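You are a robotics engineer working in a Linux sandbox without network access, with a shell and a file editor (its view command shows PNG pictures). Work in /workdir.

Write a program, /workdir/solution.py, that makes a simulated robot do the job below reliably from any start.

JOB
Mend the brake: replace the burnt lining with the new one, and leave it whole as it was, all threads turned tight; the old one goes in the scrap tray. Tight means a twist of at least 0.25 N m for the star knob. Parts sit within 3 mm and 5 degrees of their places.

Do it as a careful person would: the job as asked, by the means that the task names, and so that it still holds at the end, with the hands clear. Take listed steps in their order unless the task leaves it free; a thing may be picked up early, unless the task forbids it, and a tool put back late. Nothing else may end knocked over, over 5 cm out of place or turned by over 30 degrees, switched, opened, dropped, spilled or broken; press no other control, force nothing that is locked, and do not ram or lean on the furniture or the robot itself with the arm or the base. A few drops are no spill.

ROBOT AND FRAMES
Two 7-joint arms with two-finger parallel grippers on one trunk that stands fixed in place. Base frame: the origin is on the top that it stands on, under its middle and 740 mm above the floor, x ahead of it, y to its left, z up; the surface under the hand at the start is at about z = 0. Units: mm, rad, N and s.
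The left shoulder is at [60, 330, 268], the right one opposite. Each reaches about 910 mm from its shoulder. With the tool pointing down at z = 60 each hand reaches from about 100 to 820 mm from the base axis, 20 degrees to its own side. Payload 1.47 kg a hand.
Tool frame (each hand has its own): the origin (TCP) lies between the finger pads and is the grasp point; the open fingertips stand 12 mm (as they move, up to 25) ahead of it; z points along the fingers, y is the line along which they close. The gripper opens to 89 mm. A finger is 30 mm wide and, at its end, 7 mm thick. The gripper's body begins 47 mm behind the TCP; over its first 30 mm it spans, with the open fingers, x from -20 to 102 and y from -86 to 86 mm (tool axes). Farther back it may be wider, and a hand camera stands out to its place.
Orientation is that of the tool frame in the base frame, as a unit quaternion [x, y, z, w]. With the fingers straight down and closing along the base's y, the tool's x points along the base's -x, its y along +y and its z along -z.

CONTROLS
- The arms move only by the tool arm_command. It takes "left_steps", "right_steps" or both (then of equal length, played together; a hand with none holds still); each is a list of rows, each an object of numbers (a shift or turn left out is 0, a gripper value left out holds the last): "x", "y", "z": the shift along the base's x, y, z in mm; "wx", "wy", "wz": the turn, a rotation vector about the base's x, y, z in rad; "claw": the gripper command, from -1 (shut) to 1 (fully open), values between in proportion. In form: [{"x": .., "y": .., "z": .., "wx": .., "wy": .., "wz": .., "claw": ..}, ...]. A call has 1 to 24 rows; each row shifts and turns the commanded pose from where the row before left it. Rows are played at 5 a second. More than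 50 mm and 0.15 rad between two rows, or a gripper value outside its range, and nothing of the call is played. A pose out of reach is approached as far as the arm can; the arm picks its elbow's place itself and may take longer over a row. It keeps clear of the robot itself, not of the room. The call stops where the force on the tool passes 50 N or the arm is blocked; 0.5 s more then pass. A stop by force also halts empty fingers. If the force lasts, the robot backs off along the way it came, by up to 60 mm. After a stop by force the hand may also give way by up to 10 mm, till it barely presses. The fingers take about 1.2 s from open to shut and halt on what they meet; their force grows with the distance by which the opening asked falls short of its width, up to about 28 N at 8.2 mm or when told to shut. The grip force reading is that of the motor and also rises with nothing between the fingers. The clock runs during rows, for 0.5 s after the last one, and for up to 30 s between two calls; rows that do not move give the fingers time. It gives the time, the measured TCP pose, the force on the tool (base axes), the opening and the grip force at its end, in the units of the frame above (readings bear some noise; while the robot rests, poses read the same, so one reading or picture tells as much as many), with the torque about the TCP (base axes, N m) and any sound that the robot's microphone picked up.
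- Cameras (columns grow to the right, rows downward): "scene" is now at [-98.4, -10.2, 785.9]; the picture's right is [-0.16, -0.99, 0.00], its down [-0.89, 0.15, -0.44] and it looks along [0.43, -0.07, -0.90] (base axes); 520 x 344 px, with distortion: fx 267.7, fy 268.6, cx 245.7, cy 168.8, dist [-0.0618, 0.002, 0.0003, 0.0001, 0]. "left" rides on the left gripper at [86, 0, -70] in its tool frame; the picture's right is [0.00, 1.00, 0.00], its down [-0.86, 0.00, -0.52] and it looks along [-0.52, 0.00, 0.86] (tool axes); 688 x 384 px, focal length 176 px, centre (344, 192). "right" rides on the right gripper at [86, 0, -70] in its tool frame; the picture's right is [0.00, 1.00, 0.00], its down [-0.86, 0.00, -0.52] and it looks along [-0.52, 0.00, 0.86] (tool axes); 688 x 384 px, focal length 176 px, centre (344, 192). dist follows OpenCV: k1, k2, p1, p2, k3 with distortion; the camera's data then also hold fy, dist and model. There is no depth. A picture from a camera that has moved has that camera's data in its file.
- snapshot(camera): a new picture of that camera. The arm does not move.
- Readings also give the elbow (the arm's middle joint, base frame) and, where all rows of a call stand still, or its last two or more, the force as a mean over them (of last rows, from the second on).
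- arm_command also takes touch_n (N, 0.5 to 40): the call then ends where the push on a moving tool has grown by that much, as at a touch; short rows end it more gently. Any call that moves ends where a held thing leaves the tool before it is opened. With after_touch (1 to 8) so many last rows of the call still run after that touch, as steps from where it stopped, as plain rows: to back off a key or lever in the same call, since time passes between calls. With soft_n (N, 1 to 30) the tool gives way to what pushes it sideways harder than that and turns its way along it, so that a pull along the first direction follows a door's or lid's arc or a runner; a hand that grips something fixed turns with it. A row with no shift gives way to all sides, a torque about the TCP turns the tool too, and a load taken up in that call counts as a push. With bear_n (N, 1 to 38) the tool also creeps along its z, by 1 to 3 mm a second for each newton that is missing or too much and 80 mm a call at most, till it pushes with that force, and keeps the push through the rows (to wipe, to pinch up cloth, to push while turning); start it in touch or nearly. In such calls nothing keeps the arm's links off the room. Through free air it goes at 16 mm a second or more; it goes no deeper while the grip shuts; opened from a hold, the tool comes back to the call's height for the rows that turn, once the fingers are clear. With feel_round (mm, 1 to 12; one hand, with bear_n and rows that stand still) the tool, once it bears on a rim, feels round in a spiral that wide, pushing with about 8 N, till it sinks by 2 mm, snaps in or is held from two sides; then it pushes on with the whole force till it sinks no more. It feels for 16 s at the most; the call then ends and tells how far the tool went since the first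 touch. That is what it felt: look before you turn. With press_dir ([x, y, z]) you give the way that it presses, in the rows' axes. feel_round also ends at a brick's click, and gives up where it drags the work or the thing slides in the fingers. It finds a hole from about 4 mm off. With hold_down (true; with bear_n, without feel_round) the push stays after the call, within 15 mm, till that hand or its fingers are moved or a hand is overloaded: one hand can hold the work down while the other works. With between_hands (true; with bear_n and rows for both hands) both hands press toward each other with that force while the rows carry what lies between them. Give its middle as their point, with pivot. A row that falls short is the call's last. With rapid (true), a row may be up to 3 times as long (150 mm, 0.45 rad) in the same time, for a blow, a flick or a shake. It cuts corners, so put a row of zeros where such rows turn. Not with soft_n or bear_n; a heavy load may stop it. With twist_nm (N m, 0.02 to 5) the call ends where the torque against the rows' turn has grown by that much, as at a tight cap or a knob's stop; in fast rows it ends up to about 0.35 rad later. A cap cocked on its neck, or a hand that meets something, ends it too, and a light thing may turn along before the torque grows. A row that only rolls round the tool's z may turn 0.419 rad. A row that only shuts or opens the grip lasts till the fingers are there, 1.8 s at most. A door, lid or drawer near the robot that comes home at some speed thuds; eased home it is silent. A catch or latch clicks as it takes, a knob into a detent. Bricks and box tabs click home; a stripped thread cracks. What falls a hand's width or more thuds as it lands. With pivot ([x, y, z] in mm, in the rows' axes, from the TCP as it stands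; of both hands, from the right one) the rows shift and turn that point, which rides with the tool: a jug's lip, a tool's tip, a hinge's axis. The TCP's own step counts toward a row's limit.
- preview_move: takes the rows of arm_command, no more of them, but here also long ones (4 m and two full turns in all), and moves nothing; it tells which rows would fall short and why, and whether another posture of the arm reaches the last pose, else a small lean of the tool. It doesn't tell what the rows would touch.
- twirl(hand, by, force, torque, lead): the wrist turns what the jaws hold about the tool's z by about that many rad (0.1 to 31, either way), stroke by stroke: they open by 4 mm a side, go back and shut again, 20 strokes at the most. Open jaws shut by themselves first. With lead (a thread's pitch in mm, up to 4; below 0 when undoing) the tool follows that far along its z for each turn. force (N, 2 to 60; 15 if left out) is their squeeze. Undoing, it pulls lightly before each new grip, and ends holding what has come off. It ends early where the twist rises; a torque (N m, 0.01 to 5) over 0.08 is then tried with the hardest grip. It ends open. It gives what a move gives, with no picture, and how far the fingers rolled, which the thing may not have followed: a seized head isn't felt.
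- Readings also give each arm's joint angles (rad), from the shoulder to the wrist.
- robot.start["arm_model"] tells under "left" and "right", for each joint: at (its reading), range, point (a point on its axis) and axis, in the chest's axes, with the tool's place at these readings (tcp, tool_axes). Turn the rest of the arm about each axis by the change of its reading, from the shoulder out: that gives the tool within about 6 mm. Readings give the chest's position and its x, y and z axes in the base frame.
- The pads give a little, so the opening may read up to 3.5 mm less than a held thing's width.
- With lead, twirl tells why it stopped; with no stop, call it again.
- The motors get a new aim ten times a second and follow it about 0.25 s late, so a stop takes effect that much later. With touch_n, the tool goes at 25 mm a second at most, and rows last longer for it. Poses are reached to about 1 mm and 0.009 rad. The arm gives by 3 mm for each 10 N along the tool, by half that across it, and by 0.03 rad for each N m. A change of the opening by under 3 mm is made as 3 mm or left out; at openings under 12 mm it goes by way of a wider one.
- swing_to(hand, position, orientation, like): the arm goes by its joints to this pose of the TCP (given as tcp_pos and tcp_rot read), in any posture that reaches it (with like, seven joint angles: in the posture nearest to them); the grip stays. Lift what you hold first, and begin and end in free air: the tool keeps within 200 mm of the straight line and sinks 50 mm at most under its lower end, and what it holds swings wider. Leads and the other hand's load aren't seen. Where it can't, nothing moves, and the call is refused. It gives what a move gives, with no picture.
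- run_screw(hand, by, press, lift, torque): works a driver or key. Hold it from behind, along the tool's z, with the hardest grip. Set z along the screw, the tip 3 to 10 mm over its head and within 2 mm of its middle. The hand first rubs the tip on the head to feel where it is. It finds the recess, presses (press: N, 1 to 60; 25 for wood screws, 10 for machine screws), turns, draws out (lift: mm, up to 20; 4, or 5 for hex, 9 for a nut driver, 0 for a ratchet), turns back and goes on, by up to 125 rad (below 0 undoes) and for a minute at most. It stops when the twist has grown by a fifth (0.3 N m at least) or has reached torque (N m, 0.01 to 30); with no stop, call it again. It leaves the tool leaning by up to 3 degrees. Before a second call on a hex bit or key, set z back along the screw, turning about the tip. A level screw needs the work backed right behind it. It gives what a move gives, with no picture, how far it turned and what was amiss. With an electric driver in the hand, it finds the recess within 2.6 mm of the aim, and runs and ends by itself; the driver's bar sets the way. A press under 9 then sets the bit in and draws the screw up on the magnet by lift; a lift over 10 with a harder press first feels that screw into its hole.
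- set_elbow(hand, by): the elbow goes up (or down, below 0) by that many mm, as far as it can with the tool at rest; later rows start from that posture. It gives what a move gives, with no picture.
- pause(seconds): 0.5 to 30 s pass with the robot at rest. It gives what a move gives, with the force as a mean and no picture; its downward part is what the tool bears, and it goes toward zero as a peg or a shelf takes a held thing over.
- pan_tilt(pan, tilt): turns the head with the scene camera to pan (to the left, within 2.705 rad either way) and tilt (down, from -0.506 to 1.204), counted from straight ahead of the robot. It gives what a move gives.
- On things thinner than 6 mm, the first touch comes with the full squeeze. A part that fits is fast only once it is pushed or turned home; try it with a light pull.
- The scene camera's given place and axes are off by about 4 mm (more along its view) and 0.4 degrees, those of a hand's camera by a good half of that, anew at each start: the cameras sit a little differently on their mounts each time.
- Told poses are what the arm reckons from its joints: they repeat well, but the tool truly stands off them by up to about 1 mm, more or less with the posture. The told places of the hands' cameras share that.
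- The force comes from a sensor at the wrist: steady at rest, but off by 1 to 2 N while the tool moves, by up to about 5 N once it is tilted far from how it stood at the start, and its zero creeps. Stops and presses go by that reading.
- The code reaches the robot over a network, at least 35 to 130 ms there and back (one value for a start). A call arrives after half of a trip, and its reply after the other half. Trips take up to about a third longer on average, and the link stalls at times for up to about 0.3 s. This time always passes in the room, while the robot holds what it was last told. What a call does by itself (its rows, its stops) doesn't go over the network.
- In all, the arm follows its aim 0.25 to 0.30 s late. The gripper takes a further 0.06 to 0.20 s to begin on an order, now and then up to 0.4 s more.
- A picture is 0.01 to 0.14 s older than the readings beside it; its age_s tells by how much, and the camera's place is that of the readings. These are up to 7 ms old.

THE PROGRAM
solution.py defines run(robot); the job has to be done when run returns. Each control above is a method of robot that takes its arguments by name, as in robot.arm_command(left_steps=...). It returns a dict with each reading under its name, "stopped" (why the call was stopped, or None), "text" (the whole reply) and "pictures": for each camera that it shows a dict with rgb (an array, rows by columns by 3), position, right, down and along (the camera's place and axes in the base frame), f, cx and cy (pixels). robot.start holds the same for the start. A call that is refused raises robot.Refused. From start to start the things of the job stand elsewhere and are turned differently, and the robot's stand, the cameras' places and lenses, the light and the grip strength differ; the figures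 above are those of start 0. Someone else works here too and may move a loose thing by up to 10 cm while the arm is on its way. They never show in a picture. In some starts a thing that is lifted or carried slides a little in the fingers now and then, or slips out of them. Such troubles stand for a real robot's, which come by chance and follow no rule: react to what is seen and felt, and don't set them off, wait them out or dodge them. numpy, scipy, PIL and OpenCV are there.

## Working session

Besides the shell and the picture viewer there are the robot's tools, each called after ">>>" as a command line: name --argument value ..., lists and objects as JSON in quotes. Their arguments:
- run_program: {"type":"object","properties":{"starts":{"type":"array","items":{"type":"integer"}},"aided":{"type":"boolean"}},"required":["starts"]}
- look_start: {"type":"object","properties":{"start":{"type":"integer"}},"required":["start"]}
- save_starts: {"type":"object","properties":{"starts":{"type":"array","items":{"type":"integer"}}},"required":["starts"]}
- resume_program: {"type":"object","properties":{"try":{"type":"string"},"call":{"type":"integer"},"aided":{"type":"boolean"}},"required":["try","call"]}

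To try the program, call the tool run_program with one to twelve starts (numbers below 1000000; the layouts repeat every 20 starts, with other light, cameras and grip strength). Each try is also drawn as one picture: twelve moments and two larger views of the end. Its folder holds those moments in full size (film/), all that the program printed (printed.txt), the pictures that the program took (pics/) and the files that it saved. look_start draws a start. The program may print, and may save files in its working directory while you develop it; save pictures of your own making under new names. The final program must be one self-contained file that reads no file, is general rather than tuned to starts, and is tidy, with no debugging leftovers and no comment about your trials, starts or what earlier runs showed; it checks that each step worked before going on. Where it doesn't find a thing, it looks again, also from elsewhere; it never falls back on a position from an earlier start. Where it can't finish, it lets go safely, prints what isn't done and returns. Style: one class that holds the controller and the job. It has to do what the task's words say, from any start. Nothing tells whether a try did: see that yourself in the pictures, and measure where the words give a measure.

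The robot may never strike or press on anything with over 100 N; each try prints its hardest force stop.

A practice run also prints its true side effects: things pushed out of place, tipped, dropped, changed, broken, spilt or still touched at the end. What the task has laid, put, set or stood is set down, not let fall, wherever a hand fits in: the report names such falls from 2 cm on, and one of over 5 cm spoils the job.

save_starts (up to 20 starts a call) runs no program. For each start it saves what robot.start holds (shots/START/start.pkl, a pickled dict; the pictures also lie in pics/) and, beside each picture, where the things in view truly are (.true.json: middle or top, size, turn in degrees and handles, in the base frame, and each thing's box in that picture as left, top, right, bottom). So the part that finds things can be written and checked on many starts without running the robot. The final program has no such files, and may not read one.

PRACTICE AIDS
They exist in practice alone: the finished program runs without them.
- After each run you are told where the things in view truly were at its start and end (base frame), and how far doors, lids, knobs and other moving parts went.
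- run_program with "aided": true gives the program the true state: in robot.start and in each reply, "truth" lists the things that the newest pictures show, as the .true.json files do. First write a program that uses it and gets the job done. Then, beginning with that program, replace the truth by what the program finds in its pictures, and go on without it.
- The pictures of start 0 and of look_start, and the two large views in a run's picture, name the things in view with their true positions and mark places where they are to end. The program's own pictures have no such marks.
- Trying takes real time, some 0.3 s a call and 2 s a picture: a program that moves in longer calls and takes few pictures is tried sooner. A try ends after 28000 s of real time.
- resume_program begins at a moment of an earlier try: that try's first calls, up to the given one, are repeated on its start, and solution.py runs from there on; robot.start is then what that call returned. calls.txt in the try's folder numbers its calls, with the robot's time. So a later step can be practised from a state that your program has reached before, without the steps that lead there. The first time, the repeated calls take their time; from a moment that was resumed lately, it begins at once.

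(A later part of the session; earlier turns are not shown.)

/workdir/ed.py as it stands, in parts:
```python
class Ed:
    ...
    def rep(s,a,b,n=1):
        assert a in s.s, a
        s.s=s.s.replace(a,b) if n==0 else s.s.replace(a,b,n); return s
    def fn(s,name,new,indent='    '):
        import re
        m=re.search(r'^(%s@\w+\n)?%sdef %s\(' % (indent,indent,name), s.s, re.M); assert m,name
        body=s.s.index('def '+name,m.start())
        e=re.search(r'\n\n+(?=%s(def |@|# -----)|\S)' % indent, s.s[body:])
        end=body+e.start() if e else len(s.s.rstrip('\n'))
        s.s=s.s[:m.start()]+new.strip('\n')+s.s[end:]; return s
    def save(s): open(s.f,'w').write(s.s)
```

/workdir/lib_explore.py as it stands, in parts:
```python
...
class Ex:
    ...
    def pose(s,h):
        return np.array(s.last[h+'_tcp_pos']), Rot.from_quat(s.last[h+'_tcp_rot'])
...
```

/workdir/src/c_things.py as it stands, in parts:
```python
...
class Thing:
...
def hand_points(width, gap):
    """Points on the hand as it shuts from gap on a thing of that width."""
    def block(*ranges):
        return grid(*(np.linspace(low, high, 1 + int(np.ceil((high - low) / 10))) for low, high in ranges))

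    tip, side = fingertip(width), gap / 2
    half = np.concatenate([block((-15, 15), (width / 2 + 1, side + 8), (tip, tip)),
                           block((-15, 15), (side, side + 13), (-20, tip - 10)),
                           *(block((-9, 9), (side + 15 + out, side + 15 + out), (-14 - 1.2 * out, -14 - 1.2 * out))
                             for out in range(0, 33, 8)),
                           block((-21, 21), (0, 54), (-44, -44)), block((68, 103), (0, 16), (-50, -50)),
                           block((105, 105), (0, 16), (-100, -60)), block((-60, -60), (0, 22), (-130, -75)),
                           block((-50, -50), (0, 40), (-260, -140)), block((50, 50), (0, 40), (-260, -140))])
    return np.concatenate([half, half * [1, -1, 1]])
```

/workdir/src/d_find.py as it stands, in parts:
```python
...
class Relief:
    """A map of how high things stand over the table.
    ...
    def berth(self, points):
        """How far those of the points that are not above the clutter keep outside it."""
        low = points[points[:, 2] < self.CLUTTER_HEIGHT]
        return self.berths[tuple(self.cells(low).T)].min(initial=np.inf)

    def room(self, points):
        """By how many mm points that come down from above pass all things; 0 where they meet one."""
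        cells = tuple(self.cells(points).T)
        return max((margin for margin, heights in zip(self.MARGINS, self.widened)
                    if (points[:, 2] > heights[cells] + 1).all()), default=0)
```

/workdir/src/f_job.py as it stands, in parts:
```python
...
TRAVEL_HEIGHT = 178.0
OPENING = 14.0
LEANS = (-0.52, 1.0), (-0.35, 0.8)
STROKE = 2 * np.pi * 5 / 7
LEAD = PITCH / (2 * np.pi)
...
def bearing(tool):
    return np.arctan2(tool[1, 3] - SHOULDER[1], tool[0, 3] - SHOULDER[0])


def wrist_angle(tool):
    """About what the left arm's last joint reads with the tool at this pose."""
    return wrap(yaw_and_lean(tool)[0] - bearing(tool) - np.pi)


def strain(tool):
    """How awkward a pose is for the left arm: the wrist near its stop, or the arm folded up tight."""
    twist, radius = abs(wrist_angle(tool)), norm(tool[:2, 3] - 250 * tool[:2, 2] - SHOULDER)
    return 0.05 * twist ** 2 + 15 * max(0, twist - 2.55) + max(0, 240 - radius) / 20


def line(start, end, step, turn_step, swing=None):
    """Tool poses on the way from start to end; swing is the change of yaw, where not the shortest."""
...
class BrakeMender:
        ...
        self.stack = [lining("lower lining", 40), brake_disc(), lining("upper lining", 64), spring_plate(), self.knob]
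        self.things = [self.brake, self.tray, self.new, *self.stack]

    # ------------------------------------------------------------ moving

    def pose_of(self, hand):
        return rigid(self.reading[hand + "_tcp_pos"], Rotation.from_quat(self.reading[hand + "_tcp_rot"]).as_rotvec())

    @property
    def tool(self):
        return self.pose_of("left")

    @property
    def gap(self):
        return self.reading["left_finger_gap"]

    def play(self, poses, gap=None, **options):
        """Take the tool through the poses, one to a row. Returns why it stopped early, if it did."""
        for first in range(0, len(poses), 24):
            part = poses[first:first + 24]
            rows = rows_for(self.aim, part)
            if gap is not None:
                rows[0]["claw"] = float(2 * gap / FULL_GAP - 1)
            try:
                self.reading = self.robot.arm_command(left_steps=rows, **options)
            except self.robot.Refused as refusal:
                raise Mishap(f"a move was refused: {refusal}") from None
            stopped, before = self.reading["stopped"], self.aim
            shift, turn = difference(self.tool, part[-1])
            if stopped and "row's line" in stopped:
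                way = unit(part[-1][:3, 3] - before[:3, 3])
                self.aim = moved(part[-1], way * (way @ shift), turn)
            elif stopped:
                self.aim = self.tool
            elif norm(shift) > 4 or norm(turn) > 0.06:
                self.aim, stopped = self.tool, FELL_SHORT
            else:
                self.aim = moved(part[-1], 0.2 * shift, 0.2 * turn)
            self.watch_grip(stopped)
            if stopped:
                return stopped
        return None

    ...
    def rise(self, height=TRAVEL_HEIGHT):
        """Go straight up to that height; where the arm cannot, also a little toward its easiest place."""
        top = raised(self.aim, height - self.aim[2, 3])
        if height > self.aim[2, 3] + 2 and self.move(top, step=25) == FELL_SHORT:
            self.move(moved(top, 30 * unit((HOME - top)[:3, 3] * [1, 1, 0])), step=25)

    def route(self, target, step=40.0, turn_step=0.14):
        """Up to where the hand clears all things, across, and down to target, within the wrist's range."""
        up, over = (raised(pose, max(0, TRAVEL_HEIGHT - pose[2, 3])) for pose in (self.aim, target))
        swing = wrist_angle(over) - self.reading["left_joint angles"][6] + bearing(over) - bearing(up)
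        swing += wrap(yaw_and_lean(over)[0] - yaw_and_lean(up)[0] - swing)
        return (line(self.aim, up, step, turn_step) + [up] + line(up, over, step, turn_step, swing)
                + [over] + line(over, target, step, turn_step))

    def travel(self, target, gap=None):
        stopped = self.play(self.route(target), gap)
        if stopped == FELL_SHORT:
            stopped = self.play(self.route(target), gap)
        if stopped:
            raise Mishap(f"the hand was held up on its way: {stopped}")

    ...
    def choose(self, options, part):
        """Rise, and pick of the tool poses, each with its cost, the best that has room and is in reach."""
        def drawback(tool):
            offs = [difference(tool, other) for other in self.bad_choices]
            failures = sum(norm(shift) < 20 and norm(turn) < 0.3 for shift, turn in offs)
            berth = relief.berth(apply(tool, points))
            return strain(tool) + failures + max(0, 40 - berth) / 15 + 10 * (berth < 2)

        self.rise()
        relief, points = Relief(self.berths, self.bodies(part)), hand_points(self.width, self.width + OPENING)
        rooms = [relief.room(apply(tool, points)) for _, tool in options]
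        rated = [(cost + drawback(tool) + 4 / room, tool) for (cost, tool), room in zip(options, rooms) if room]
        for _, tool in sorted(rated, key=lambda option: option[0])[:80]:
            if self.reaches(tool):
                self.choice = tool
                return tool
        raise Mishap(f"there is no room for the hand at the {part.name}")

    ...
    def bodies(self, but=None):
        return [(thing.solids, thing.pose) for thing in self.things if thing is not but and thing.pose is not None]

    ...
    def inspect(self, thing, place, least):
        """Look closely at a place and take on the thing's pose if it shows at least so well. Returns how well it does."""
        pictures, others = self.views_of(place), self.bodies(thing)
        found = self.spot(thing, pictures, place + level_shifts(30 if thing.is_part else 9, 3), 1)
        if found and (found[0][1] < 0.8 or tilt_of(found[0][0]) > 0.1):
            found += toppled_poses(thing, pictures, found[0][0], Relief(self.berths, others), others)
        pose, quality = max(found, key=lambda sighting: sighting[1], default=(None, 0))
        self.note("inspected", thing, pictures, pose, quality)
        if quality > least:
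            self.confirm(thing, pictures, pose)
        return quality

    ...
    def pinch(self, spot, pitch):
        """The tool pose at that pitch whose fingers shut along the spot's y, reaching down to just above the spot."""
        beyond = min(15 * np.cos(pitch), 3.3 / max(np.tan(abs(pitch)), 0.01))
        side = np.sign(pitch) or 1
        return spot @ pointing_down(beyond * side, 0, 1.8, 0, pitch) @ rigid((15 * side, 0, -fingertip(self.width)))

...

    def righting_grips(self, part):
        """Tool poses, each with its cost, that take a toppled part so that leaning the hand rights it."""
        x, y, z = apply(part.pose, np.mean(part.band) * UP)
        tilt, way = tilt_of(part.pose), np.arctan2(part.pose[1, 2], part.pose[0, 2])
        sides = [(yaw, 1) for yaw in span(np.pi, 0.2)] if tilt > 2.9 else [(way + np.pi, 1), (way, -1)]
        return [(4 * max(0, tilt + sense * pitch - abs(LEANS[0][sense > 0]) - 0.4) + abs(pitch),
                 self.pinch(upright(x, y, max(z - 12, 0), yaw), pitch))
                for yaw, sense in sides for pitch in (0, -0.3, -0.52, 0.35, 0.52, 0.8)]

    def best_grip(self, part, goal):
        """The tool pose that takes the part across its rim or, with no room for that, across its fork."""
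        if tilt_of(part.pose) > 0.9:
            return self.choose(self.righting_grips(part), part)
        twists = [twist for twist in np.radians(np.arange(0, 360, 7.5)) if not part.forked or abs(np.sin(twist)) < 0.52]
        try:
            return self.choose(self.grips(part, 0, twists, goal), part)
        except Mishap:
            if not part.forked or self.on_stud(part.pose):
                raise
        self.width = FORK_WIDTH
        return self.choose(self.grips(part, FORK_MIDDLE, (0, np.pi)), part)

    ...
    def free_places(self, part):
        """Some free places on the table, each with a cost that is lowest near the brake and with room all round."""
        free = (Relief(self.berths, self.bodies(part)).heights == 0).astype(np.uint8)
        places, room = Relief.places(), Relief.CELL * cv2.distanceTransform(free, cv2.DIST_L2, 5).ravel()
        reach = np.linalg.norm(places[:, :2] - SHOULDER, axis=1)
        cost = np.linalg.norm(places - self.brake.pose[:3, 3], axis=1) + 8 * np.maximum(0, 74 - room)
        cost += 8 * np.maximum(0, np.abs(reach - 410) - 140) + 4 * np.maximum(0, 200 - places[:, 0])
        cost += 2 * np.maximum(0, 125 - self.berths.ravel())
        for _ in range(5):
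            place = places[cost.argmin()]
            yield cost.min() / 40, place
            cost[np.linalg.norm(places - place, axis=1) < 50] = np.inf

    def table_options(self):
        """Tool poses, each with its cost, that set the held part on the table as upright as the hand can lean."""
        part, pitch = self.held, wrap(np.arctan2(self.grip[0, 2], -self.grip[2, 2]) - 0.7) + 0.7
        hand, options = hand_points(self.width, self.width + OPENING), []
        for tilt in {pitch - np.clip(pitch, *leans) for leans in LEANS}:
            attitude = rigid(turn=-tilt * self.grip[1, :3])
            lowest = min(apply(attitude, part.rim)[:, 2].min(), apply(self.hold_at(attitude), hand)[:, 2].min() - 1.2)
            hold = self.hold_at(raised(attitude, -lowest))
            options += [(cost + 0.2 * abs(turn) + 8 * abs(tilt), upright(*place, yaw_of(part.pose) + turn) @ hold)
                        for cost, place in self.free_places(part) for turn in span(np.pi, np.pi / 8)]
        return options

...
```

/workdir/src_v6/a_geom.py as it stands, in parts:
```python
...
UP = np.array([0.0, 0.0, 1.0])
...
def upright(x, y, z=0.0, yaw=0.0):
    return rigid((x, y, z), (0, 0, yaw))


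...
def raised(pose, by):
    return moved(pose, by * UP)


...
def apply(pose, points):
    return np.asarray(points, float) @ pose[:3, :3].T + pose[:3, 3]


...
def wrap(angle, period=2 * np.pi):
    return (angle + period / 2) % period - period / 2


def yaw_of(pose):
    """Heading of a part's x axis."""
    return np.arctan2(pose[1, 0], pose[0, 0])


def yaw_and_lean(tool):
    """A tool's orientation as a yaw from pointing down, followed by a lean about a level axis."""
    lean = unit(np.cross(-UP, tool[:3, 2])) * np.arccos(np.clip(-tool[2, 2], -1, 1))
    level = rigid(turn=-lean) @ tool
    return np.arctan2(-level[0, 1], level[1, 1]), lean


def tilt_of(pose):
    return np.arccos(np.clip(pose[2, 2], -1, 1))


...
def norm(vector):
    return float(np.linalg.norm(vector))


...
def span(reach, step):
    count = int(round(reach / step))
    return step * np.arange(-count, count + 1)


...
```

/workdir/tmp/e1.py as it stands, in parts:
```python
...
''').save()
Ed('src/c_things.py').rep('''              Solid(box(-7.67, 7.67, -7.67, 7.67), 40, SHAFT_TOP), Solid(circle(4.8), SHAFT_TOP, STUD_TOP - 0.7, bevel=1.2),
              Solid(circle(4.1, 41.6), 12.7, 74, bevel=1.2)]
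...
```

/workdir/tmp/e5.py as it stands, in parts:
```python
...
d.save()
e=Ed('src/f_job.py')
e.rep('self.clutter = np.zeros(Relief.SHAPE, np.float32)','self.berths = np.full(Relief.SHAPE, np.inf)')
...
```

```bash
cd /workdir && grep -v "sighting" runs/076_start83/log.txt | cut -c1-170 | awk '/376.0, 79.0/{f=1} f' | grep -v "confirm\|TAKE\|inspected\|FIND_ON\|SEARCH" | head -36; echo; grep -v "sighting" runs/076_start94/log.txt | cut -c1-170 | awk '/418.0, -187.0/{f=1} f' | head -30
```

```text
DROP star knob [324.3 240.8 149.8] [([376.0, 79.0, 12.0], 180)]
  found [375.72  78.68  24.  ] 180
 700.5   choose star knob [371.49  76.89  29.95] yaw 23 lean 30 wrist -2.06 j [ 0.2 -0.3  0.5]
 716.7     stop: row 13  the force on the tool changed [372.7  78.1  35.7] F [0.6, -0.2, 0.8] T [0.04, 0.14, 0.02]
Trying again: the fingers met something on the way to the star knob.
 768.2   choose star knob [371.45  76.96  29.95] yaw 23 lean 30 wrist -2.06 j [ 0.3 -0.3  0.5]
 788.5     stop: row 13  the force on the tool changed [373.6  77.5  33.3] F [1.9, -0.9, 1.2] T [0.12, 0.21, 0.04]
Trying again: the fingers met something on the way to the star knob.
 838.5   choose star knob [371.76  77.04  29.95] yaw 23 lean 30 wrist -2.06 j [ 0.6 -0.2  0.2]
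 859.0     stop: row 13  the force on the tool changed [372.9  78.   33.3] F [1.8, 0.8, 3.9] T [0.03, 0.41, -0.06]
Trying again: the fingers met something on the way to the star knob.
 912.3   choose star knob [371.78  77.02  29.95] yaw 23 lean 30 wrist -2.06 j [ 0.9 -0.2 -0.1]
 932.1     stop: row 13  the force on the tool changed [373.3  77.7  33.3] F [1.2, -0.3, 1.6] T [0.08, 0.22, 0.02]
Trying again: the fingers met something on the way to the star knob.
 985.1   choose star knob [371.95  77.26  29.95] yaw 23 lean 30 wrist -2.06 j [ 1.1 -0.2 -0.3]
1005.2     stop: row 13  the force on the tool changed [373.1  77.3  34.1] F [2.9, -0.1, 1.2] T [0.06, 0.24, -0.03]
Trying again: the fingers met something on the way to the star knob.
1056.9   choose star knob [371.81  77.18  29.95] yaw 23 lean 30 wrist -2.06 j [ 1.3 -0.3 -0.5]
1077.4     stop: row 13  the force on the tool changed [373.1  77.   33.2] F [0.5, -0.2, 1.8] T [0.02, 0.14, -0.01]
Trying again: the fingers met something on the way to the star knob.
1132.0   choose star knob [372.7   81.96  29.95] yaw 138 lean 30 wrist -0.07 j [ 1.5 -0.3 -0.7]
1152.1 PARK star knob
1154.1   choose star knob [328.47 244.92  36.43] yaw 48 lean 57 wrist -1.99 j [ 1.1 -0.5 -0.6]
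1160.7   gauge star knob [115] q=0.77 s=-0.1 [323.1 239.3  77.7] yaw -105.6 tilt 152.2 | err [ 4.1  5.3 23.2] 25.0 tilt 152
1165.2     stop: row 5 (the force on the tool changed  [330.3 244.3  35.9] F [-0.1, -0.7, 0.5] T [0.05, -0.01, -0.1]
1165.2   down star knob [] q=0.00 s=-0.1 [324.6 239.6  32.2] yaw -106.4 tilt 152.5 | err [ 3.6  5.6 22.7] 25.2 tilt 153 F [-0.1, -0.7, 0.5] T [0.05, -0.01, -0.1]
Trying again: the star knob is not where it was put.
1205.9   choose star knob [323.43 233.12  29.95] yaw -177 lean 30 wrist 0.41 j [ 1.2 -0.9 -0.8]
1226.2 PARK star knob
1228.2   choose star knob [325.51 245.87  26.94] yaw 72 lean 57 wrist -1.57 j [ 1.3 -0.3 -1. ]
1235.0   gauge star knob [122] q=0.80 s=-0.0 [321.8 240.3  67.1] yaw 178.2 tilt 93.0 | err [ 2.8 13.3 11.6] 3.4 tilt 93
1239.4     stop: row 5 (the force on the tool changed  [326.4 244.   27.8] F [-0.3, -0.7, 0.4] T [0.0, -0.02, 0.0]
1239.4   down star knob [] q=0.00 s=-0.0 [323.9 239.3  23. ] yaw 177.7 tilt 92.9 | err [ 3.9 12.3 11.5] 3.9 tilt 93 F [-0.3, -0.7, 0.4] T [0.0, -0.02, 0.0]
1241.6 UNWIND
1246.9   choose star knob [316.1  227.16  34.89] yaw 71 lean 0 wrist -1.51 j [ 0.8 -0.3  0. ]
1258.0 PARK star knob

DROP star knob [311.7 -81.8 149.8] [([418.0, -187.0, 12.0], 180)]
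 417.3 TAKE_STOCK star knob
 427.0 SEARCH star knob
 451.5   inspected star knob [43, 44] q=0.83 s=-0.2 [ 418.6 -186.9   25.5] yaw -171.3 tilt 177.9 | err [ 0.6  0.1 25.5] -25.5 tilt 180
 451.5   confirm star knob [43, 44] q=0.83 s=-0.1 [ 418.6 -186.9   25.5] yaw -171.3 tilt 177.9 | err [ 0.6  0.1 25.5] -25.5 tilt 180
  found [ 418.63 -186.94   25.48] 178
 451.5 TAKE star knob
 451.5   choose star knob [ 415.   -188.77   29.95] yaw 23 lean 30 wrist -1.77 j [0.9 0.2 0. ]
 466.9   confirm star knob [45] q=0.70 s=0.1 [ 419.  -186.3   25.5] yaw -172.3 tilt 177.9 | err [ 1.   0.7 25.5] 25.0 tilt 180
 474.6 PARK star knob
 476.7   choose star knob [307.02 -81.11  27.36] yaw 172 lean 57 wrist 0.89 j [0.9 0.6 0.3]
 483.7   SLID star knob [46] q=0.79 s=-0.0 [312.9 -81.6  68. ] yaw -88.8 tilt 92.6 | err [-10.1   1.4  13. ] 3.3 tilt 93
 488.5     stop: row 7 (the force on the tool changed  [308.1 -80.5  27. ] F [0.1, -0.6, -0.3] T [0.0, -0.08, 0.06]
 488.5   down star knob [] q=0.00 s=-0.0 [313.4 -81.5  22.3] yaw -80.9 tilt 94.8 | err [-7.6  0.5 11.8] 3.2 tilt 90 F [0.1, -0.6, -0.3] T [0.0, -0.08, 0.06]
 490.6   confirm star knob [47] q=0.52 s=0.0 [311.6 -80.6  23.9] yaw -62.8 tilt 94.7 | err [-9.4  1.4 13.4] 21.4 tilt 90
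 490.6 TAKE star knob
 492.5   choose star knob [331.28 -83.35  39.59] yaw 172 lean 17 wrist 0.85 j [1.2 0.  0.1]
 496.3   confirm star knob [48] q=0.59 s=-0.1 [308.4 -81.9  23.9] yaw 8.4 tilt 94.7 | err [-12.6   0.1  13.4] -10.3 tilt 90
 503.6 PARK star knob
 505.3   choose star knob [319.67 190.01  30.75] yaw 29 lean 58 wrist -2.14 j [ 0.9  0.3 -0. ]
Trying again: the star knob slipped out of the fingers.
 512.7 TAKE_STOCK star knob
 522.2 FIND_ON_STUD star knob
 532.3   confirm star knob [51, 52, 53] q=0.27 s=0.0 [311.3  50.3 109.9] yaw 1.1 tilt 1.4 | err [ -94.7 -900.7  845.9] -7.5 tilt 37
 532.3 SEARCH star knob
 560.0   inspected star knob [54, 55] q=0.44 s=0.0 [ 493.3 -179.4   27.1] yaw 110.0 tilt 109.3 | err [   87.3 -1130.4   763.1] -1.4 tilt 37
 573.1   inspected star knob [56, 57] q=0.37 s=0.0 [246.9  72.5  29.5] yaw 130.3 tilt 108.6 | err [-159.1 -878.5  765.5] 18.9 tilt 37
 628.3   inspected star knob [61, 62] q=0.39 s=0.0 [255.3  55.4  35.5] yaw -167.6 tilt 92.9 | err [-150.7 -895.6  771.5] -21.9 tilt 37
 641.6   inspected star knob [63, 64] q=0.25 s=0.0 [ 474.  -253.6   28.6] yaw -67.2 tilt 112.5 | err [   68.  -1204.6   764.6] -24.3 tilt 37
 653.5   inspected star knob [65, 66] q=0.44 s=-0.0 [ 464.3 -148.2   30.2] yaw 14.9 tilt 66.1 | err [   58.3 -1099.2   766.2] 6.3 tilt 37
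```

```bash
cd /workdir && python3 - <<'EOF'
from ed import Ed
e = Ed('src/c_things.py')
e.rep('''                           block((-21, 21), (0, 54), (-44, -44)), block((68, 103), (0, 16), (-50, -50)),
''', '''                           *(block((x, x), (0, 54), (-104, -54)) for x in (-23, 23)),
                           block((-21, 21), (0, 54), (-44, -44)), block((68, 103), (0, 16), (-50, -50)),
''')
e.save()
e = Ed('src/f_job.py')
e.rep('''    def play(self, poses, gap=None, **options):
''', '''    @property
    def righting(self):
        """Whether the hand holds a part that has toppled."""
        return self.held is not None and tilt_of(self.held.pose) > TOPPLED

    def play(self, poses, gap=None, **options):
''')
e.rep('OPENING = 14.0\n', 'OPENING = 14.0\nTOPPLED = 0.9\n')
e.fn('route', '''
    def route(self, target, step=40.0, turn_step=0.14):
        """Up to where the hand clears all things, across, and down to target, within the wrist's range.

        To right a part about where it lay, the hand only leans over and need not rise.
        """
        change = target - self.aim
        height = target[2, 3] if self.righting and norm(change[:2, 3]) < 50 > 150 * norm(change[:3, 1]) else TRAVEL_HEIGHT
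        up, over = (raised(pose, max(0, height - pose[2, 3])) for pose in (self.aim, target))
        swing = wrist_angle(over) - self.reading["left_joint angles"][6] + bearing(over) - bearing(up)
        swing += wrap(yaw_and_lean(over)[0] - yaw_and_lean(up)[0] - swing)
        return (line(self.aim, up, step, turn_step) + [up] + line(up, over, step, turn_step, swing)
                + [over] + line(over, target, step, turn_step))
''')
e.rep('''        change = target - self.aim
        height = target[2, 3] if self.righting and norm(change[:2, 3]) < 50 > 150 * norm(change[:3, 1]) else TRAVEL_HEIGHT
''', '''        near = norm(target[:2, 3] - self.aim[:2, 3]) < 50 and norm(target[:3, 1] - self.aim[:3, 1]) < 0.3
        height = target[2, 3] if self.righting and near else TRAVEL_HEIGHT
''')
e.rep('''        """Rise, and pick of the tool poses, each with its cost, the best that has room and is in reach."""''',
      '''        """Pick of the tool poses, each with its cost, the best that has room and is in reach."""''')
e.rep('''            return strain(tool) + failures + max''', '''            return strain(tool) + 2 * failures + max''')
e.rep('''        self.rise()
        relief, points = Relief(self.berths, self.bodies(part)), hand_points(self.width, self.width + OPENING)
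        rooms =''', '''        if not self.righting:
            self.rise()
        relief, points = Relief(self.berths, self.bodies(part)), hand_points(self.width, self.width + OPENING)
        rooms =''')
e.fn('righting_grips', '''
    def righting_grips(self, part):
        """Tool poses, each with its cost, that take a toppled part so that leaning the hand rights it."""
        relief, points = Relief(self.berths, self.bodies(part)), hand_points(self.width, self.width + OPENING)
        x, y, z = apply(part.pose, np.mean(part.band) * UP)
        tilt, way = tilt_of(part.pose), np.arctan2(part.pose[1, 2], part.pose[0, 2])
        for yaw, sense in [(yaw, 1) for yaw in span(np.pi, 0.2)] if tilt > 2.9 else [(way + np.pi, 1), (way, -1)]:
            spot, lean = upright(x, y, max(z - 12, 0), yaw), LEANS[0][sense > 0]
            leaned = apply(self.pinch(upright(x, y, 5, yaw), lean), points)
            cramped = relief.room(leaned) < 10 or relief.berth(leaned) < 25
            for pitch in 0, -0.3, -0.52, 0.35, 0.52, 0.8:
                yield 4 * max(0, tilt + sense * (pitch - lean) - 0.4) + abs(pitch) + cramped, self.pinch(spot, pitch)
''')
e.rep('''        if tilt_of(part.pose) > 0.9:
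            return self.choose(self.righting_grips(part), part)''', '''        if tilt_of(part.pose) > TOPPLED:
            return self.choose(list(self.righting_grips(part)), part)''')
e.rep('''        """Some free places on the table, each with a cost that is lowest near the brake and with room all round."""
''', '''        """Some free places on the table with room all round, each with a cost.

        That is lowest near the brake or, for a toppled part, near where it lay.
        """
        near = (part.pose if self.righting else self.brake.pose)[:3, 3] * [1, 1, 0]
''')
e.rep('np.linalg.norm(places - self.brake.pose[:3, 3], axis=1) + 8', 'np.linalg.norm(places - near, axis=1) + 8')
e.rep('''            options += [(cost + 0.2 * abs(turn) + 8 * abs(tilt), upright(*place, yaw_of(part.pose) + turn) @ hold)
''', '''            yaw = yaw_and_lean(self.aim)[0] - yaw_and_lean(hold)[0]
            options += [(cost + 0.2 * abs(turn) + 8 * abs(tilt), upright(*place, yaw + turn) @ hold)
''')
e.rep('''        """Look closely at a place and take on the thing's pose if it shows at least so well. Returns how well it does."""''',
      '''        """Look closely at a place; take on the thing's pose if it shows at least so well. Returns how well it does."""''')
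e.save()
EOF
./build.sh dev.py dev2.py; awk 'length>120' src/*.py
```

```text
1751 solution.py
```

>>> run_program --starts '[83,112,94,201]' --aided true

```text
start 83: the program ran to its end; ended at 1215 s after 683 calls; force stops 0; side effects: none; picture: runs/077_start83/film.png
truly, at the start (base frame, mm): lining middle [212.0, 223.0, 6.0], turned -65.0 degrees; brake disc middle [260.0, 100.0, 58.0], turned -90.0 degrees; lining middle [272.0, 100.0, 69.0], turned -90.0 degrees; spring plate middle [260.0, 100.0, 91.0], turned -90.0 degrees; star knob middle [260.0, 100.0, 119.0], turned -90.0 degrees; burnt lining middle [272.0, 100.0, 46.0], turned -90.0 degrees; scrap top [214.0, -81.0, 4.0], turned -78.0 degrees; brake leaflet middle [545.0, -25.0, 133.0], turned -79.0 degrees
truly, at the end (base frame, mm): lining middle [212.0, 223.0, 6.0], turned -65.0 degrees; brake disc middle [260.0, 100.0, 58.0], turned -90.0 degrees; lining middle [272.0, 100.0, 70.0], turned -90.0 degrees; spring plate middle [260.0, 100.0, 91.0], turned -90.0 degrees; star knob middle [460.0, 290.0, 12.0], turned -126.0 degrees; burnt lining middle [272.0, 100.0, 46.0], turned -90.0 degrees; scrap top [214.0, -81.0, 4.0], turned -78.0 degrees; brake leaflet middle [545.0, -25.0, 133.0], turned -79.0 degrees; wrapped toilet roll middle [692.0, 630.0, 49.0], turned -5.0 degrees
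DROP star knob [324.  240.  149.8] [([417.0, 308.0, 12.0], 180)]
  found [416.95 309.02  24.01] 180
Trying again: the star knob slipped out of the fingers.
  righted [407.71 325.45  -0.  ] [([408.0, 325.0, 12.0], 0)]
DROP star knob [324.  240.9 149.9] [([348.0, 129.0, 12.0], 180)]
  found [347.96 129.85  24.01] 180
Trying again: the star knob is not where it was put.
  righted [325.   238.67   0.  ] [([325.0, 239.0, 12.0], 0)]
DROP star knob [323.8 239.8 150. ] [([381.0, 166.0, 12.0], 180)]
  found [380.66 166.43  23.99] 180
  righted [321.91 239.52   0.  ] [([322.0, 239.0, 12.0], 0)]
DROP star knob [322.2 240.3 150.4] [([400.0, 340.0, 12.0], 180)]
  found [399.6  339.81  24.01] 180
Trying again: the star knob slipped out of the fingers.
  righted [325.46 236.78   0.  ] [([326.0, 237.0, 12.0], 0)]
DROP star knob [321.5 239.5 149.8] [([481.0, 259.0, 12.0], 180)]
  found [481.82 260.28  24.  ] 180
Trying again: the star knob slipped out of the fingers.
Trying again: the star knob is not where it was put.
  righted [459.42 290.4   -0.  ] [([460.0, 290.0, 12.0], 0)]
pictures 123 cpu 338

start 112: the program ran to its end; ended at 782 s after 435 calls; force stops 0; side effects: none; picture: runs/077_start112/film.png
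truly, at the start (base frame, mm): lining middle [209.0, 369.0, 6.0], turned -63.0 degrees; brake disc middle [260.0, 50.0, 58.0], turned -90.0 degrees; lining middle [272.0, 50.0, 69.0], turned -90.0 degrees; spring plate middle [260.0, 50.0, 91.0], turned -90.0 degrees; star knob middle [260.0, 50.0, 119.0], turned -90.0 degrees; burnt lining middle [272.0, 50.0, 46.0], turned -90.0 degrees; scrap top [224.0, -209.0, 4.0], turned -113.0 degrees; brake leaflet middle [541.0, -54.0, 133.0], turned -90.0 degrees
truly, at the end (base frame, mm): lining middle [209.0, 369.0, 6.0], turned -63.0 degrees; brake disc middle [260.0, 50.0, 58.0], turned -90.0 degrees; lining middle [272.0, 50.0, 70.0], turned -90.0 degrees; spring plate middle [260.0, 50.0, 91.0], turned -90.0 degrees; star knob middle [347.0, 205.0, 12.0], turned -48.0 degrees; burnt lining middle [272.0, 50.0, 46.0], turned -90.0 degrees; scrap top [224.0, -209.0, 4.0], turned -113.0 degrees; brake leaflet middle [541.0, -54.0, 133.0], turned -90.0 degrees
DROP star knob [286.9 181.8 149.8] [([405.0, 242.0, 12.0], 180)]
  found [405.63 241.74  24.  ] 180
Trying again: something lies where the star knob was to go.
Trying again: the star knob slipped out of the fingers.
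  return _methods._mean(a, axis=axis, dtype=dtype,
  ret = um.true_divide(
Trying again: the star knob is not where it was put.
  righted [479.22 368.04  -0.01] [([479.0, 369.0, 12.0], 0)]
MISHAP the fingers met something on the way to the star knob
DROP star knob [285.1 182.1 150.2] [([397.0, 248.0, 12.0], 180)]
  found [396.99 248.39  24.  ] 180
  righted [287.05 185.98   0.05] [([287.0, 186.0, 12.0], 0)]
MISHAP the star knob slipped out of the fingers
DROP star knob [321.5 237.7 150.3] [([347.0, 205.0, 12.0], 0)]
  found [347.28 203.87  -0.01] 0
pictures 76 cpu 211

start 94: the program ran to its end; ended at 939 s after 524 calls; force stops 0; side effects: none; picture: runs/077_start94/film.png
truly, at the start (base frame, mm): lining middle [171.0, 241.0, 6.0], turned 21.0 degrees; brake disc middle [310.0, 50.0, 58.0], turned -90.0 degrees; lining middle [322.0, 50.0, 69.0], turned -90.0 degrees; spring plate middle [310.0, 50.0, 91.0], turned -90.0 degrees; star knob middle [310.0, 50.0, 119.0], turned -90.0 degrees; burnt lining middle [322.0, 50.0, 46.0], turned -90.0 degrees; scrap top [315.0, -266.0, 4.0], turned -111.0 degrees; brake leaflet middle [602.0, -58.0, 133.0], turned -104.0 degrees; scrap tray middle [315.0, -266.0, 13.0], turned -111.0 degrees
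truly, at the end (base frame, mm): lining middle [171.0, 241.0, 6.0], turned 21.0 degrees; brake disc middle [310.0, 50.0, 58.0], turned -90.0 degrees; lining middle [322.0, 50.0, 70.0], turned -90.0 degrees; spring plate middle [310.0, 50.0, 91.0], turned -90.0 degrees; star knob middle [447.0, 303.0, 23.0], turned 122.0 degrees; burnt lining middle [322.0, 50.0, 46.0], turned -90.0 degrees; scrap top [315.0, -266.0, 4.0], turned -111.0 degrees; brake leaflet middle [602.0, -58.0, 133.0], turned -104.0 degrees; scrap tray middle [315.0, -266.0, 13.0], turned -111.0 degrees
DROP star knob [309.6 181.9 149.8] [([518.0, 192.0, 12.0], 180)]
  found [519.06 191.89  24.  ] 180
Trying again: the star knob is not where it was put.
  righted [452.46 230.76  -0.01] [([451.0, 231.0, 12.0], 0)]
DROP star knob [309.7 182.6 150. ] [([423.0, 244.0, 12.0], 180)]
  found [423.59 243.56  23.98] 180
Trying again: the star knob slipped out of the fingers.
  righted [310.08 -82.64   0.  ] [([308.0, -82.0, 12.0], 0)]
DROP star knob [308.4 181.6 150. ] [([439.0, 296.0, 12.0], 180)]
  found [439.78 295.68  23.49] 179
Trying again: the star knob is not where it was put.

    ~~~~~~~~~~~~~~~^^^^^^
  File "solution.py", line 1689, in method
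    return getattr(BrakeMender, name)(self, *a, **k)
           ~~~~~~~~~~~~~~~~~~~~~~~~~~^^^^^^^^^^^^^^^
  File "solution.py", line 1189, in take_stock
    self.search(thing, pictures)
    ~~~~~~~~~~~^^^^^^^^^^^^^^^^^
  File "solution.py", line 1689, in method
    return getattr(BrakeMender, name)(self, *a, **k)
           ~~~~~~~~~~~~~~~~~~~~~~~~~~^^^^^^^^^^^^^^^
  File "solution.py", line 1168, in search
    raise Hopeless(f"the {thing.name} is nowhere to be seen")
<run_path>.Hopeless: the star knob is nowhere to be seen

pictures 98 cpu 314

start 201: the program ran to its end; ended at 1124 s after 570 calls; force stops 0; side effects: rb wheel on the floor; picture: runs/077_start201/film.png
truly, at the start (base frame, mm): lining middle [279.0, 207.0, 6.0], turned 61.0 degrees; brake disc middle [310.0, 50.0, 58.0], turned -90.0 degrees; lining middle [322.0, 50.0, 69.0], turned -90.0 degrees; spring plate middle [310.0, 50.0, 91.0], turned -90.0 degrees; star knob middle [310.0, 50.0, 119.0], turned -90.0 degrees; burnt lining middle [322.0, 50.0, 46.0], turned -90.0 degrees; scrap top [454.0, -218.0, 4.0], turned -73.0 degrees; scrap tray middle [454.0, -218.0, 13.0], turned -73.0 degrees; brake leaflet middle [642.0, 112.0, 133.0], turned -104.0 degrees
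truly, at the end (base frame, mm): lining middle [279.0, 207.0, 6.0], turned 61.0 degrees; brake disc middle [310.0, 50.0, 58.0], turned -90.0 degrees; lining middle [322.0, 50.0, 70.0], turned -90.0 degrees; spring plate middle [310.0, 50.0, 91.0], turned -90.0 degrees; burnt lining middle [322.0, 50.0, 46.0], turned -90.0 degrees; scrap top [455.0, -218.0, 4.0], turned -73.0 degrees; brake leaflet middle [642.0, 112.0, 133.0], turned -104.0 degrees; scrap tray middle [455.0, -218.0, 13.0], turned -73.0 degrees
DROP star knob [309.8 -81.9 150.4] [([264.0, -111.0, 23.0], 90)]
  found [ 258.67 -120.33   21.97] 90
Trying again: the star knob slipped out of the fingers.
Trying again: the fingers missed the star knob.
  righted [309.72 -82.68   0.  ] [([309.0, -83.0, 12.0], 0)]
MISHAP the star knob slipped out of the fingers
DROP star knob [354.8 -81.2 149.9] [([-266.0, 3.0, -709.0], 41)]

    ~~~~~~~~~~~~~~~^^^^^^
  File "solution.py", line 1689, in method
    return getattr(BrakeMender, name)(self, *a, **k)
           ~~~~~~~~~~~~~~~~~~~~~~~~~~^^^^^^^^^^^^^^^
  File "solution.py", line 1189, in take_stock
    self.search(thing, pictures)
    ~~~~~~~~~~~^^^^^^^^^^^^^^^^^
  File "solution.py", line 1689, in method
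    return getattr(BrakeMender, name)(self, *a, **k)
           ~~~~~~~~~~~~~~~~~~~~~~~~~~^^^^^^^^^^^^^^^
  File "solution.py", line 1168, in search
    raise Hopeless(f"the {thing.name} is nowhere to be seen")
<run_path>.Hopeless: the star knob is nowhere to be seen

pictures 115 cpu 490
```

```bash
cd /workdir && cut -c1-170 runs/077_start94/log.txt | awk '/439.0, 296.0/{f=1} f' | head -32; echo; grep -v sighting runs/077_start112/log.txt | cut -c1-170 | awk '/405.0, 242.0/{f=1} f' | head -64 | grep -v "TAKE\|SEARCH\|PARK"
```

```text
DROP star knob [308.4 181.6 150. ] [([439.0, 296.0, 12.0], 180)]
 613.8 TAKE_STOCK star knob
 622.5   confirm new lining [60, 61] q=0.88 s=-0.1 [175.2 230.3  -0. ] yaw 111.6 tilt 0.0 | err [ 0.1  0.  -0. ] 0.6 tilt 0
 622.5 SEARCH star knob
 622.5   sighting star knob [60, 61] q=0.53 s=-0.0 [246.5  41.4  29.2] yaw 137.4 tilt 103.2 | err [-192.5 -254.6   29.2] -6.6 tilt 180
 622.5   sighting star knob [60, 61] q=0.51 s=-0.0 [439.9 292.   28. ] yaw -135.7 tilt 171.2 | err [ 0.9 -4.  28. ] -22.6 tilt 180
 622.5   sighting star knob [60, 61] q=0.49 s=-0.0 [532.6 133.9  18.8] yaw 29.8 tilt 53.4 | err [  93.6 -162.1   18.8] -11.3 tilt 180
 622.5   sighting star knob [60, 61] q=0.40 s=-0.0 [264.8  84.1  41.6] yaw 138.3 tilt 107.6 | err [-174.2 -211.9   41.6] -5.7 tilt 180
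 648.0   sighting star knob [62, 63] q=0.42 s=-0.0 [246.7  61.5  29.4] yaw -141.1 tilt 110.5 | err [-192.3 -234.5   29.4] 23.5 tilt 180
 648.0   inspected star knob [62, 63] q=0.42 s=0.0 [246.7  61.5  29.4] yaw -141.1 tilt 110.5 | err [-192.3 -234.5   29.4] 23.5 tilt 180
 662.7   sighting star knob [64, 65] q=0.86 s=0.0 [439.8 295.7  24. ] yaw 16.4 tilt 180.0 | err [ 0.8 -0.3 24. ] -24.8 tilt 180
 662.7   sighting star knob [64, 65] q=0.54 s=0.0 [448.8 299.9   6. ] yaw -4.3 tilt 42.3 | err [9.8 3.9 6. ] 6.0 tilt 180
 662.7   sighting star knob [64, 65] q=0.45 s=0.0 [442.7 291.6  -0. ] yaw 16.2 tilt 0.0 | err [ 3.7 -4.4 -0. ] -24.9 tilt 180
 662.7   sighting star knob [64, 65] q=0.43 s=0.0 [438.9 305.8  17.2] yaw 15.9 tilt 68.7 | err [-0.1  9.8 17.2] -25.2 tilt 180
 662.7   inspected star knob [64, 65] q=0.90 s=0.0 [439.8 295.7  23.5] yaw 16.0 tilt 179.3 | err [ 0.8 -0.3 23.5] -25.2 tilt 180
 662.7   confirm star knob [64, 65] q=0.90 s=-0.1 [439.8 295.7  23.5] yaw 16.1 tilt 179.3 | err [ 0.8 -0.3 23.5] -25.1 tilt 180
  found [439.78 295.68  23.49] 179
 662.7 TAKE star knob
 662.7   choose star knob [443.64 298.25  29.95] yaw -149 lean 30 wrist 0.62 j [ 1.2 -0.5 -1.1]
 676.0   confirm star knob [66] q=0.87 s=-0.2 [439.1 294.9  23.5] yaw 15.6 tilt 179.3 | err [ 0.1 -1.1 23.5] -25.5 tilt 180
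 683.3 PARK star knob
 683.3   choose star knob [433.58 292.3   27.17] yaw -149 lean 57 wrist 0.64 j [ 0.9  0.6 -1. ]
 687.1   gauge star knob [67] q=0.77 s=-0.0 [439.9 295.3  68.2] yaw -50.4 tilt 92.5 | err [-9.1 -6.7 10.7] 1.8 tilt 92
 691.9     stop: row 6 (the force on the tool changed  [434.  291.6  27.4] F [-0.1, -0.3, 0.9] T [0.02, -0.07, 0.0]
 691.9   down star knob [] q=0.00 s=-0.0 [440.1 295.   22.6] yaw -49.9 tilt 92.4 | err [-8.9 -7.  11.1] 1.2 tilt 92 F [-0.1, -0.3, 0.9] T [0.02, -0.07, 0.0]
 694.0   confirm star knob [68] q=0.47 s=0.0 [436.9 296.3  23.1] yaw -47.8 tilt 92.7 | err [-10.1  -6.7  12.1] -2.6 tilt 90
Trying again: the star knob is not where it was put.
 694.0 TAKE_STOCK star knob
 703.9 SEARCH star knob
 703.9   sighting star knob [69, 70] q=0.47 s=0.0 [536.  150.2  26.3] yaw -16.3 tilt 49.0 | err [  89.  -152.8   15.3] -22.6 tilt 90
 703.9   sighting star knob [69, 70] q=0.36 s=0.0 [284.4 100.3  45.8] yaw -174.4 tilt 131.7 | err [-162.6 -202.7   34.8] 25.0 tilt 90
 727.6   sighting star knob [71, 72] q=0.44 s=0.0 [528.7 127.2  23.4] yaw 20.0 tilt 63.3 | err [  81.7 -175.8   12.4] 13.7 tilt 90

DROP star knob [286.9 181.8 149.8] [([405.0, 242.0, 12.0], 180)]
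 279.5   inspected star knob [20, 21] q=0.86 s=-0.3 [405.6 241.7  24. ] yaw 14.5 tilt 180.0 | err [ 0.6 -0.3 24. ] 25.3 tilt 180
 279.5   confirm star knob [20, 21] q=0.86 s=-0.3 [405.6 241.7  24. ] yaw 14.5 tilt 180.0 | err [ 0.6 -0.3 24. ] 25.3 tilt 180
  found [405.63 241.74  24.  ] 180
 279.5   choose star knob [409.57 244.12  29.95] yaw -149 lean 30 wrist 0.78 j [ 1.5 -0.3 -0.7]
 291.7   confirm star knob [22] q=0.85 s=-0.1 [405.  241.3  24. ] yaw 13.4 tilt 180.0 | err [-0.  -0.7 24. ] 24.3 tilt 180
 299.4   choose star knob [390.34 269.35  27.38] yaw 121 lean 57 wrist -0.85 j [ 2.2 -0.6 -2.1]
 306.7   SLID star knob [23] q=0.80 s=-0.1 [394.6 262.6  66.7] yaw -151.5 tilt 88.5 | err [-7.4 10.6 10.7] 12.4 tilt 89
 306.7   choose star knob [390.52 271.16  27.6 ] yaw 121 lean 57 wrist -0.85 j [ 1.1 -1.2 -2. ]
 309.2   gauge star knob [24] q=0.86 s=-0.1 [394.4 264.6  66.3] yaw -152.4 tilt 88.3 | err [-6.6 10.6 10.3] 11.4 tilt 89
 312.2     stop: row 5 (the force on the tool changed  [390.6 270.7  42.3] F [-2.6, 1.1, 6.4] T [0.26, -0.02, 0.17]
 312.2   down star knob [] q=0.00 s=-0.1 [394.7 263.9  36.4] yaw -151.9 tilt 88.2 | err [-9.3 10.9 25.9] 11.9 tilt 90 F [-2.6, 1.1, 6.4] T [0.26, -0.02, 0.17]
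Trying again: something lies where the star knob was to go.
Trying again: the star knob slipped out of the fingers.
 320.0 UNWIND
 333.8 FIND_ON_STUD star knob
 344.6   confirm star knob [28, 29, 30] q=0.28 s=-0.0 [269.2  52.8 108.7] yaw -19.4 tilt 32.5 | err [-215.8 -320.2  108.7] -4.4 tilt 180
 417.0   inspected star knob [34, 35] q=0.86 s=-0.1 [484.7 372.2  24. ] yaw 11.3 tilt 180.0 | err [-0.3 -0.8 24. ] -25.1 tilt 180
 417.0   confirm star knob [34, 35] q=0.86 s=-0.1 [484.7 372.1  24. ] yaw 11.2 tilt 180.0 | err [-0.3 -0.9 24. ] -25.2 tilt 180
 417.0   choose star knob [488.66 374.52  29.95] yaw -149 lean 30 wrist 0.44 j [ 0.3 -0.1 -0.4]
 429.0   confirm star knob [36] q=0.80 s=-0.1 [484.5 372.1  24. ] yaw 9.1 tilt 180.0 | err [-0.5 -0.9 24. ] 24.1 tilt 180
 436.6   choose star knob [478.11 368.01  28.56] yaw -149 lean 57 wrist 0.45 j [ 0.1  0.5 -0.4]
 440.7   gauge star knob [37] q=0.82 s=0.0 [483.4 370.2  68.5] yaw -51.0 tilt 93.3 | err [-11.6  -7.8  12.5] 23.9 tilt 93
 445.5     stop: row 6 (the force on the tool changed  [479.2 369.3  29.2] F [0.2, -1.1, 0.3] T [0.13, -0.08, 0.09]
 445.5   down star knob [] q=0.00 s=0.0 [484.4 371.7  23.7] yaw -51.3 tilt 93.2 | err [-11.6  -7.3  12.2] 24.6 tilt 93 F [0.2, -1.1, 0.3] T [0.13, -0.08, 0.09]
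 447.6   confirm star knob [38] q=0.66 s=-0.0 [482.4 371.3  23.1] yaw -54.2 tilt 93.2 | err [-11.6  -7.7  11.6] 18.7 tilt 90
 449.3   choose star knob [499.61 381.25  39.16] yaw -150 lean 17 wrist 0.41 j [ 0.4 -0.4 -0.4]
 453.4   confirm star knob [39] q=0.61 s=-0.3 [481.5 371.9  23.1] yaw -55.3 tilt 93.1 | err [-12.5  -7.1  11.6] 17.6 tilt 90
 460.9   choose star knob [473.21 364.55  28.89] yaw -128 lean 57 wrist 0.83 j [ 0.6  0.5 -0.8]
 466.2   gauge star knob [40] q=0.02 s=0.1 [481.5 372.7  50.3] yaw -108.0 tilt 18.9 | err [-0.5 -3.3 -2.2] 9.7 tilt 17
 471.4     stop: row 8 (the force on the tool changed  [473.4 364.4  26.9] F [1.1, -1.4, -0.6] T [0.19, -0.03, 0.17]
 471.4   down star knob [] q=0.00 s=0.1 [482.1 371.8   3.2] yaw -108.6 tilt 18.8 | err [-0.9 -3.2 -2.3] 9.1 tilt 17 F [1.1, -1.4, -0.6] T [0.19, -0.03, 0.17]
 473.6   confirm star knob [41] q=0.03 s=0.0 [475.9 364.5   5.3] yaw -116.2 tilt 18.6 | err [-3.1 -4.5  5.3] 1.5 tilt 0
Trying again: the star knob is not where it was put.
 491.6   inspected star knob [44, 45] q=0.81 s=-0.0 [479.2 368.   -0. ] yaw -14.6 tilt 0.0 | err [ 0.2 -1.  -0. ] 0.3 tilt 0
 491.6   confirm star knob [44, 45] q=0.82 s=-0.0 [479.2 368.   -0. ] yaw -14.6 tilt 0.0 | err [ 0.2 -1.  -0. ] 0.3 tilt 0
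  righted [479.22 368.04  -0.01] [([479.0, 369.0, 12.0], 0)]
 491.6   choose star knob [479.22 368.04  34.64] yaw -172 lean 0 wrist 0.05 j [ 1.1 -0.2 -1.1]
 496.4   confirm star knob [46] q=0.79 s=-0.3 [481.7 366.   -0. ] yaw -14.5 tilt 0.0 | err [-6.3  6.  -0. ] 0.3 tilt 0
 500.6     stop: row 12  the force on the tool changed [481.7 365.8  45.5] F [0.1, -0.2, 0.5] T [0.04, 0.01, -0.01]
MISHAP the fingers met something on the way to the star knob
 510.8   confirm star knob [47, 48] q=0.01 s=-0.0 [487.8 365.7  -0. ] yaw -18.2 tilt 0.0 | err [-31.2  33.7  -0. ] -3.3 tilt 0
 519.1   inspected star knob [49, 50] q=0.80 s=0.0 [518.8 331.3  -0. ] yaw -15.2 tilt 0.0 | err [-0.2 -0.7 -0. ] -0.3 tilt 0
 519.1   confirm star knob [49, 50] q=0.81 s=-0.0 [518.8 331.3  -0. ] yaw -15.1 tilt 0.0 | err [-0.2 -0.7 -0. ] -0.3 tilt 0
 519.1 UNWIND
 531.8   choose star knob [518.83 331.35  34.64] yaw 157 lean 0 wrist -0.40 j [ 0.8 -0.3 -0. ]
 539.1   confirm star knob [51] q=0.83 s=-0.2 [518.6 331.4  -0. ] yaw -14.6 tilt 0.0 | err [-0.4 -0.6 -0. ] 0.2 tilt 0
```

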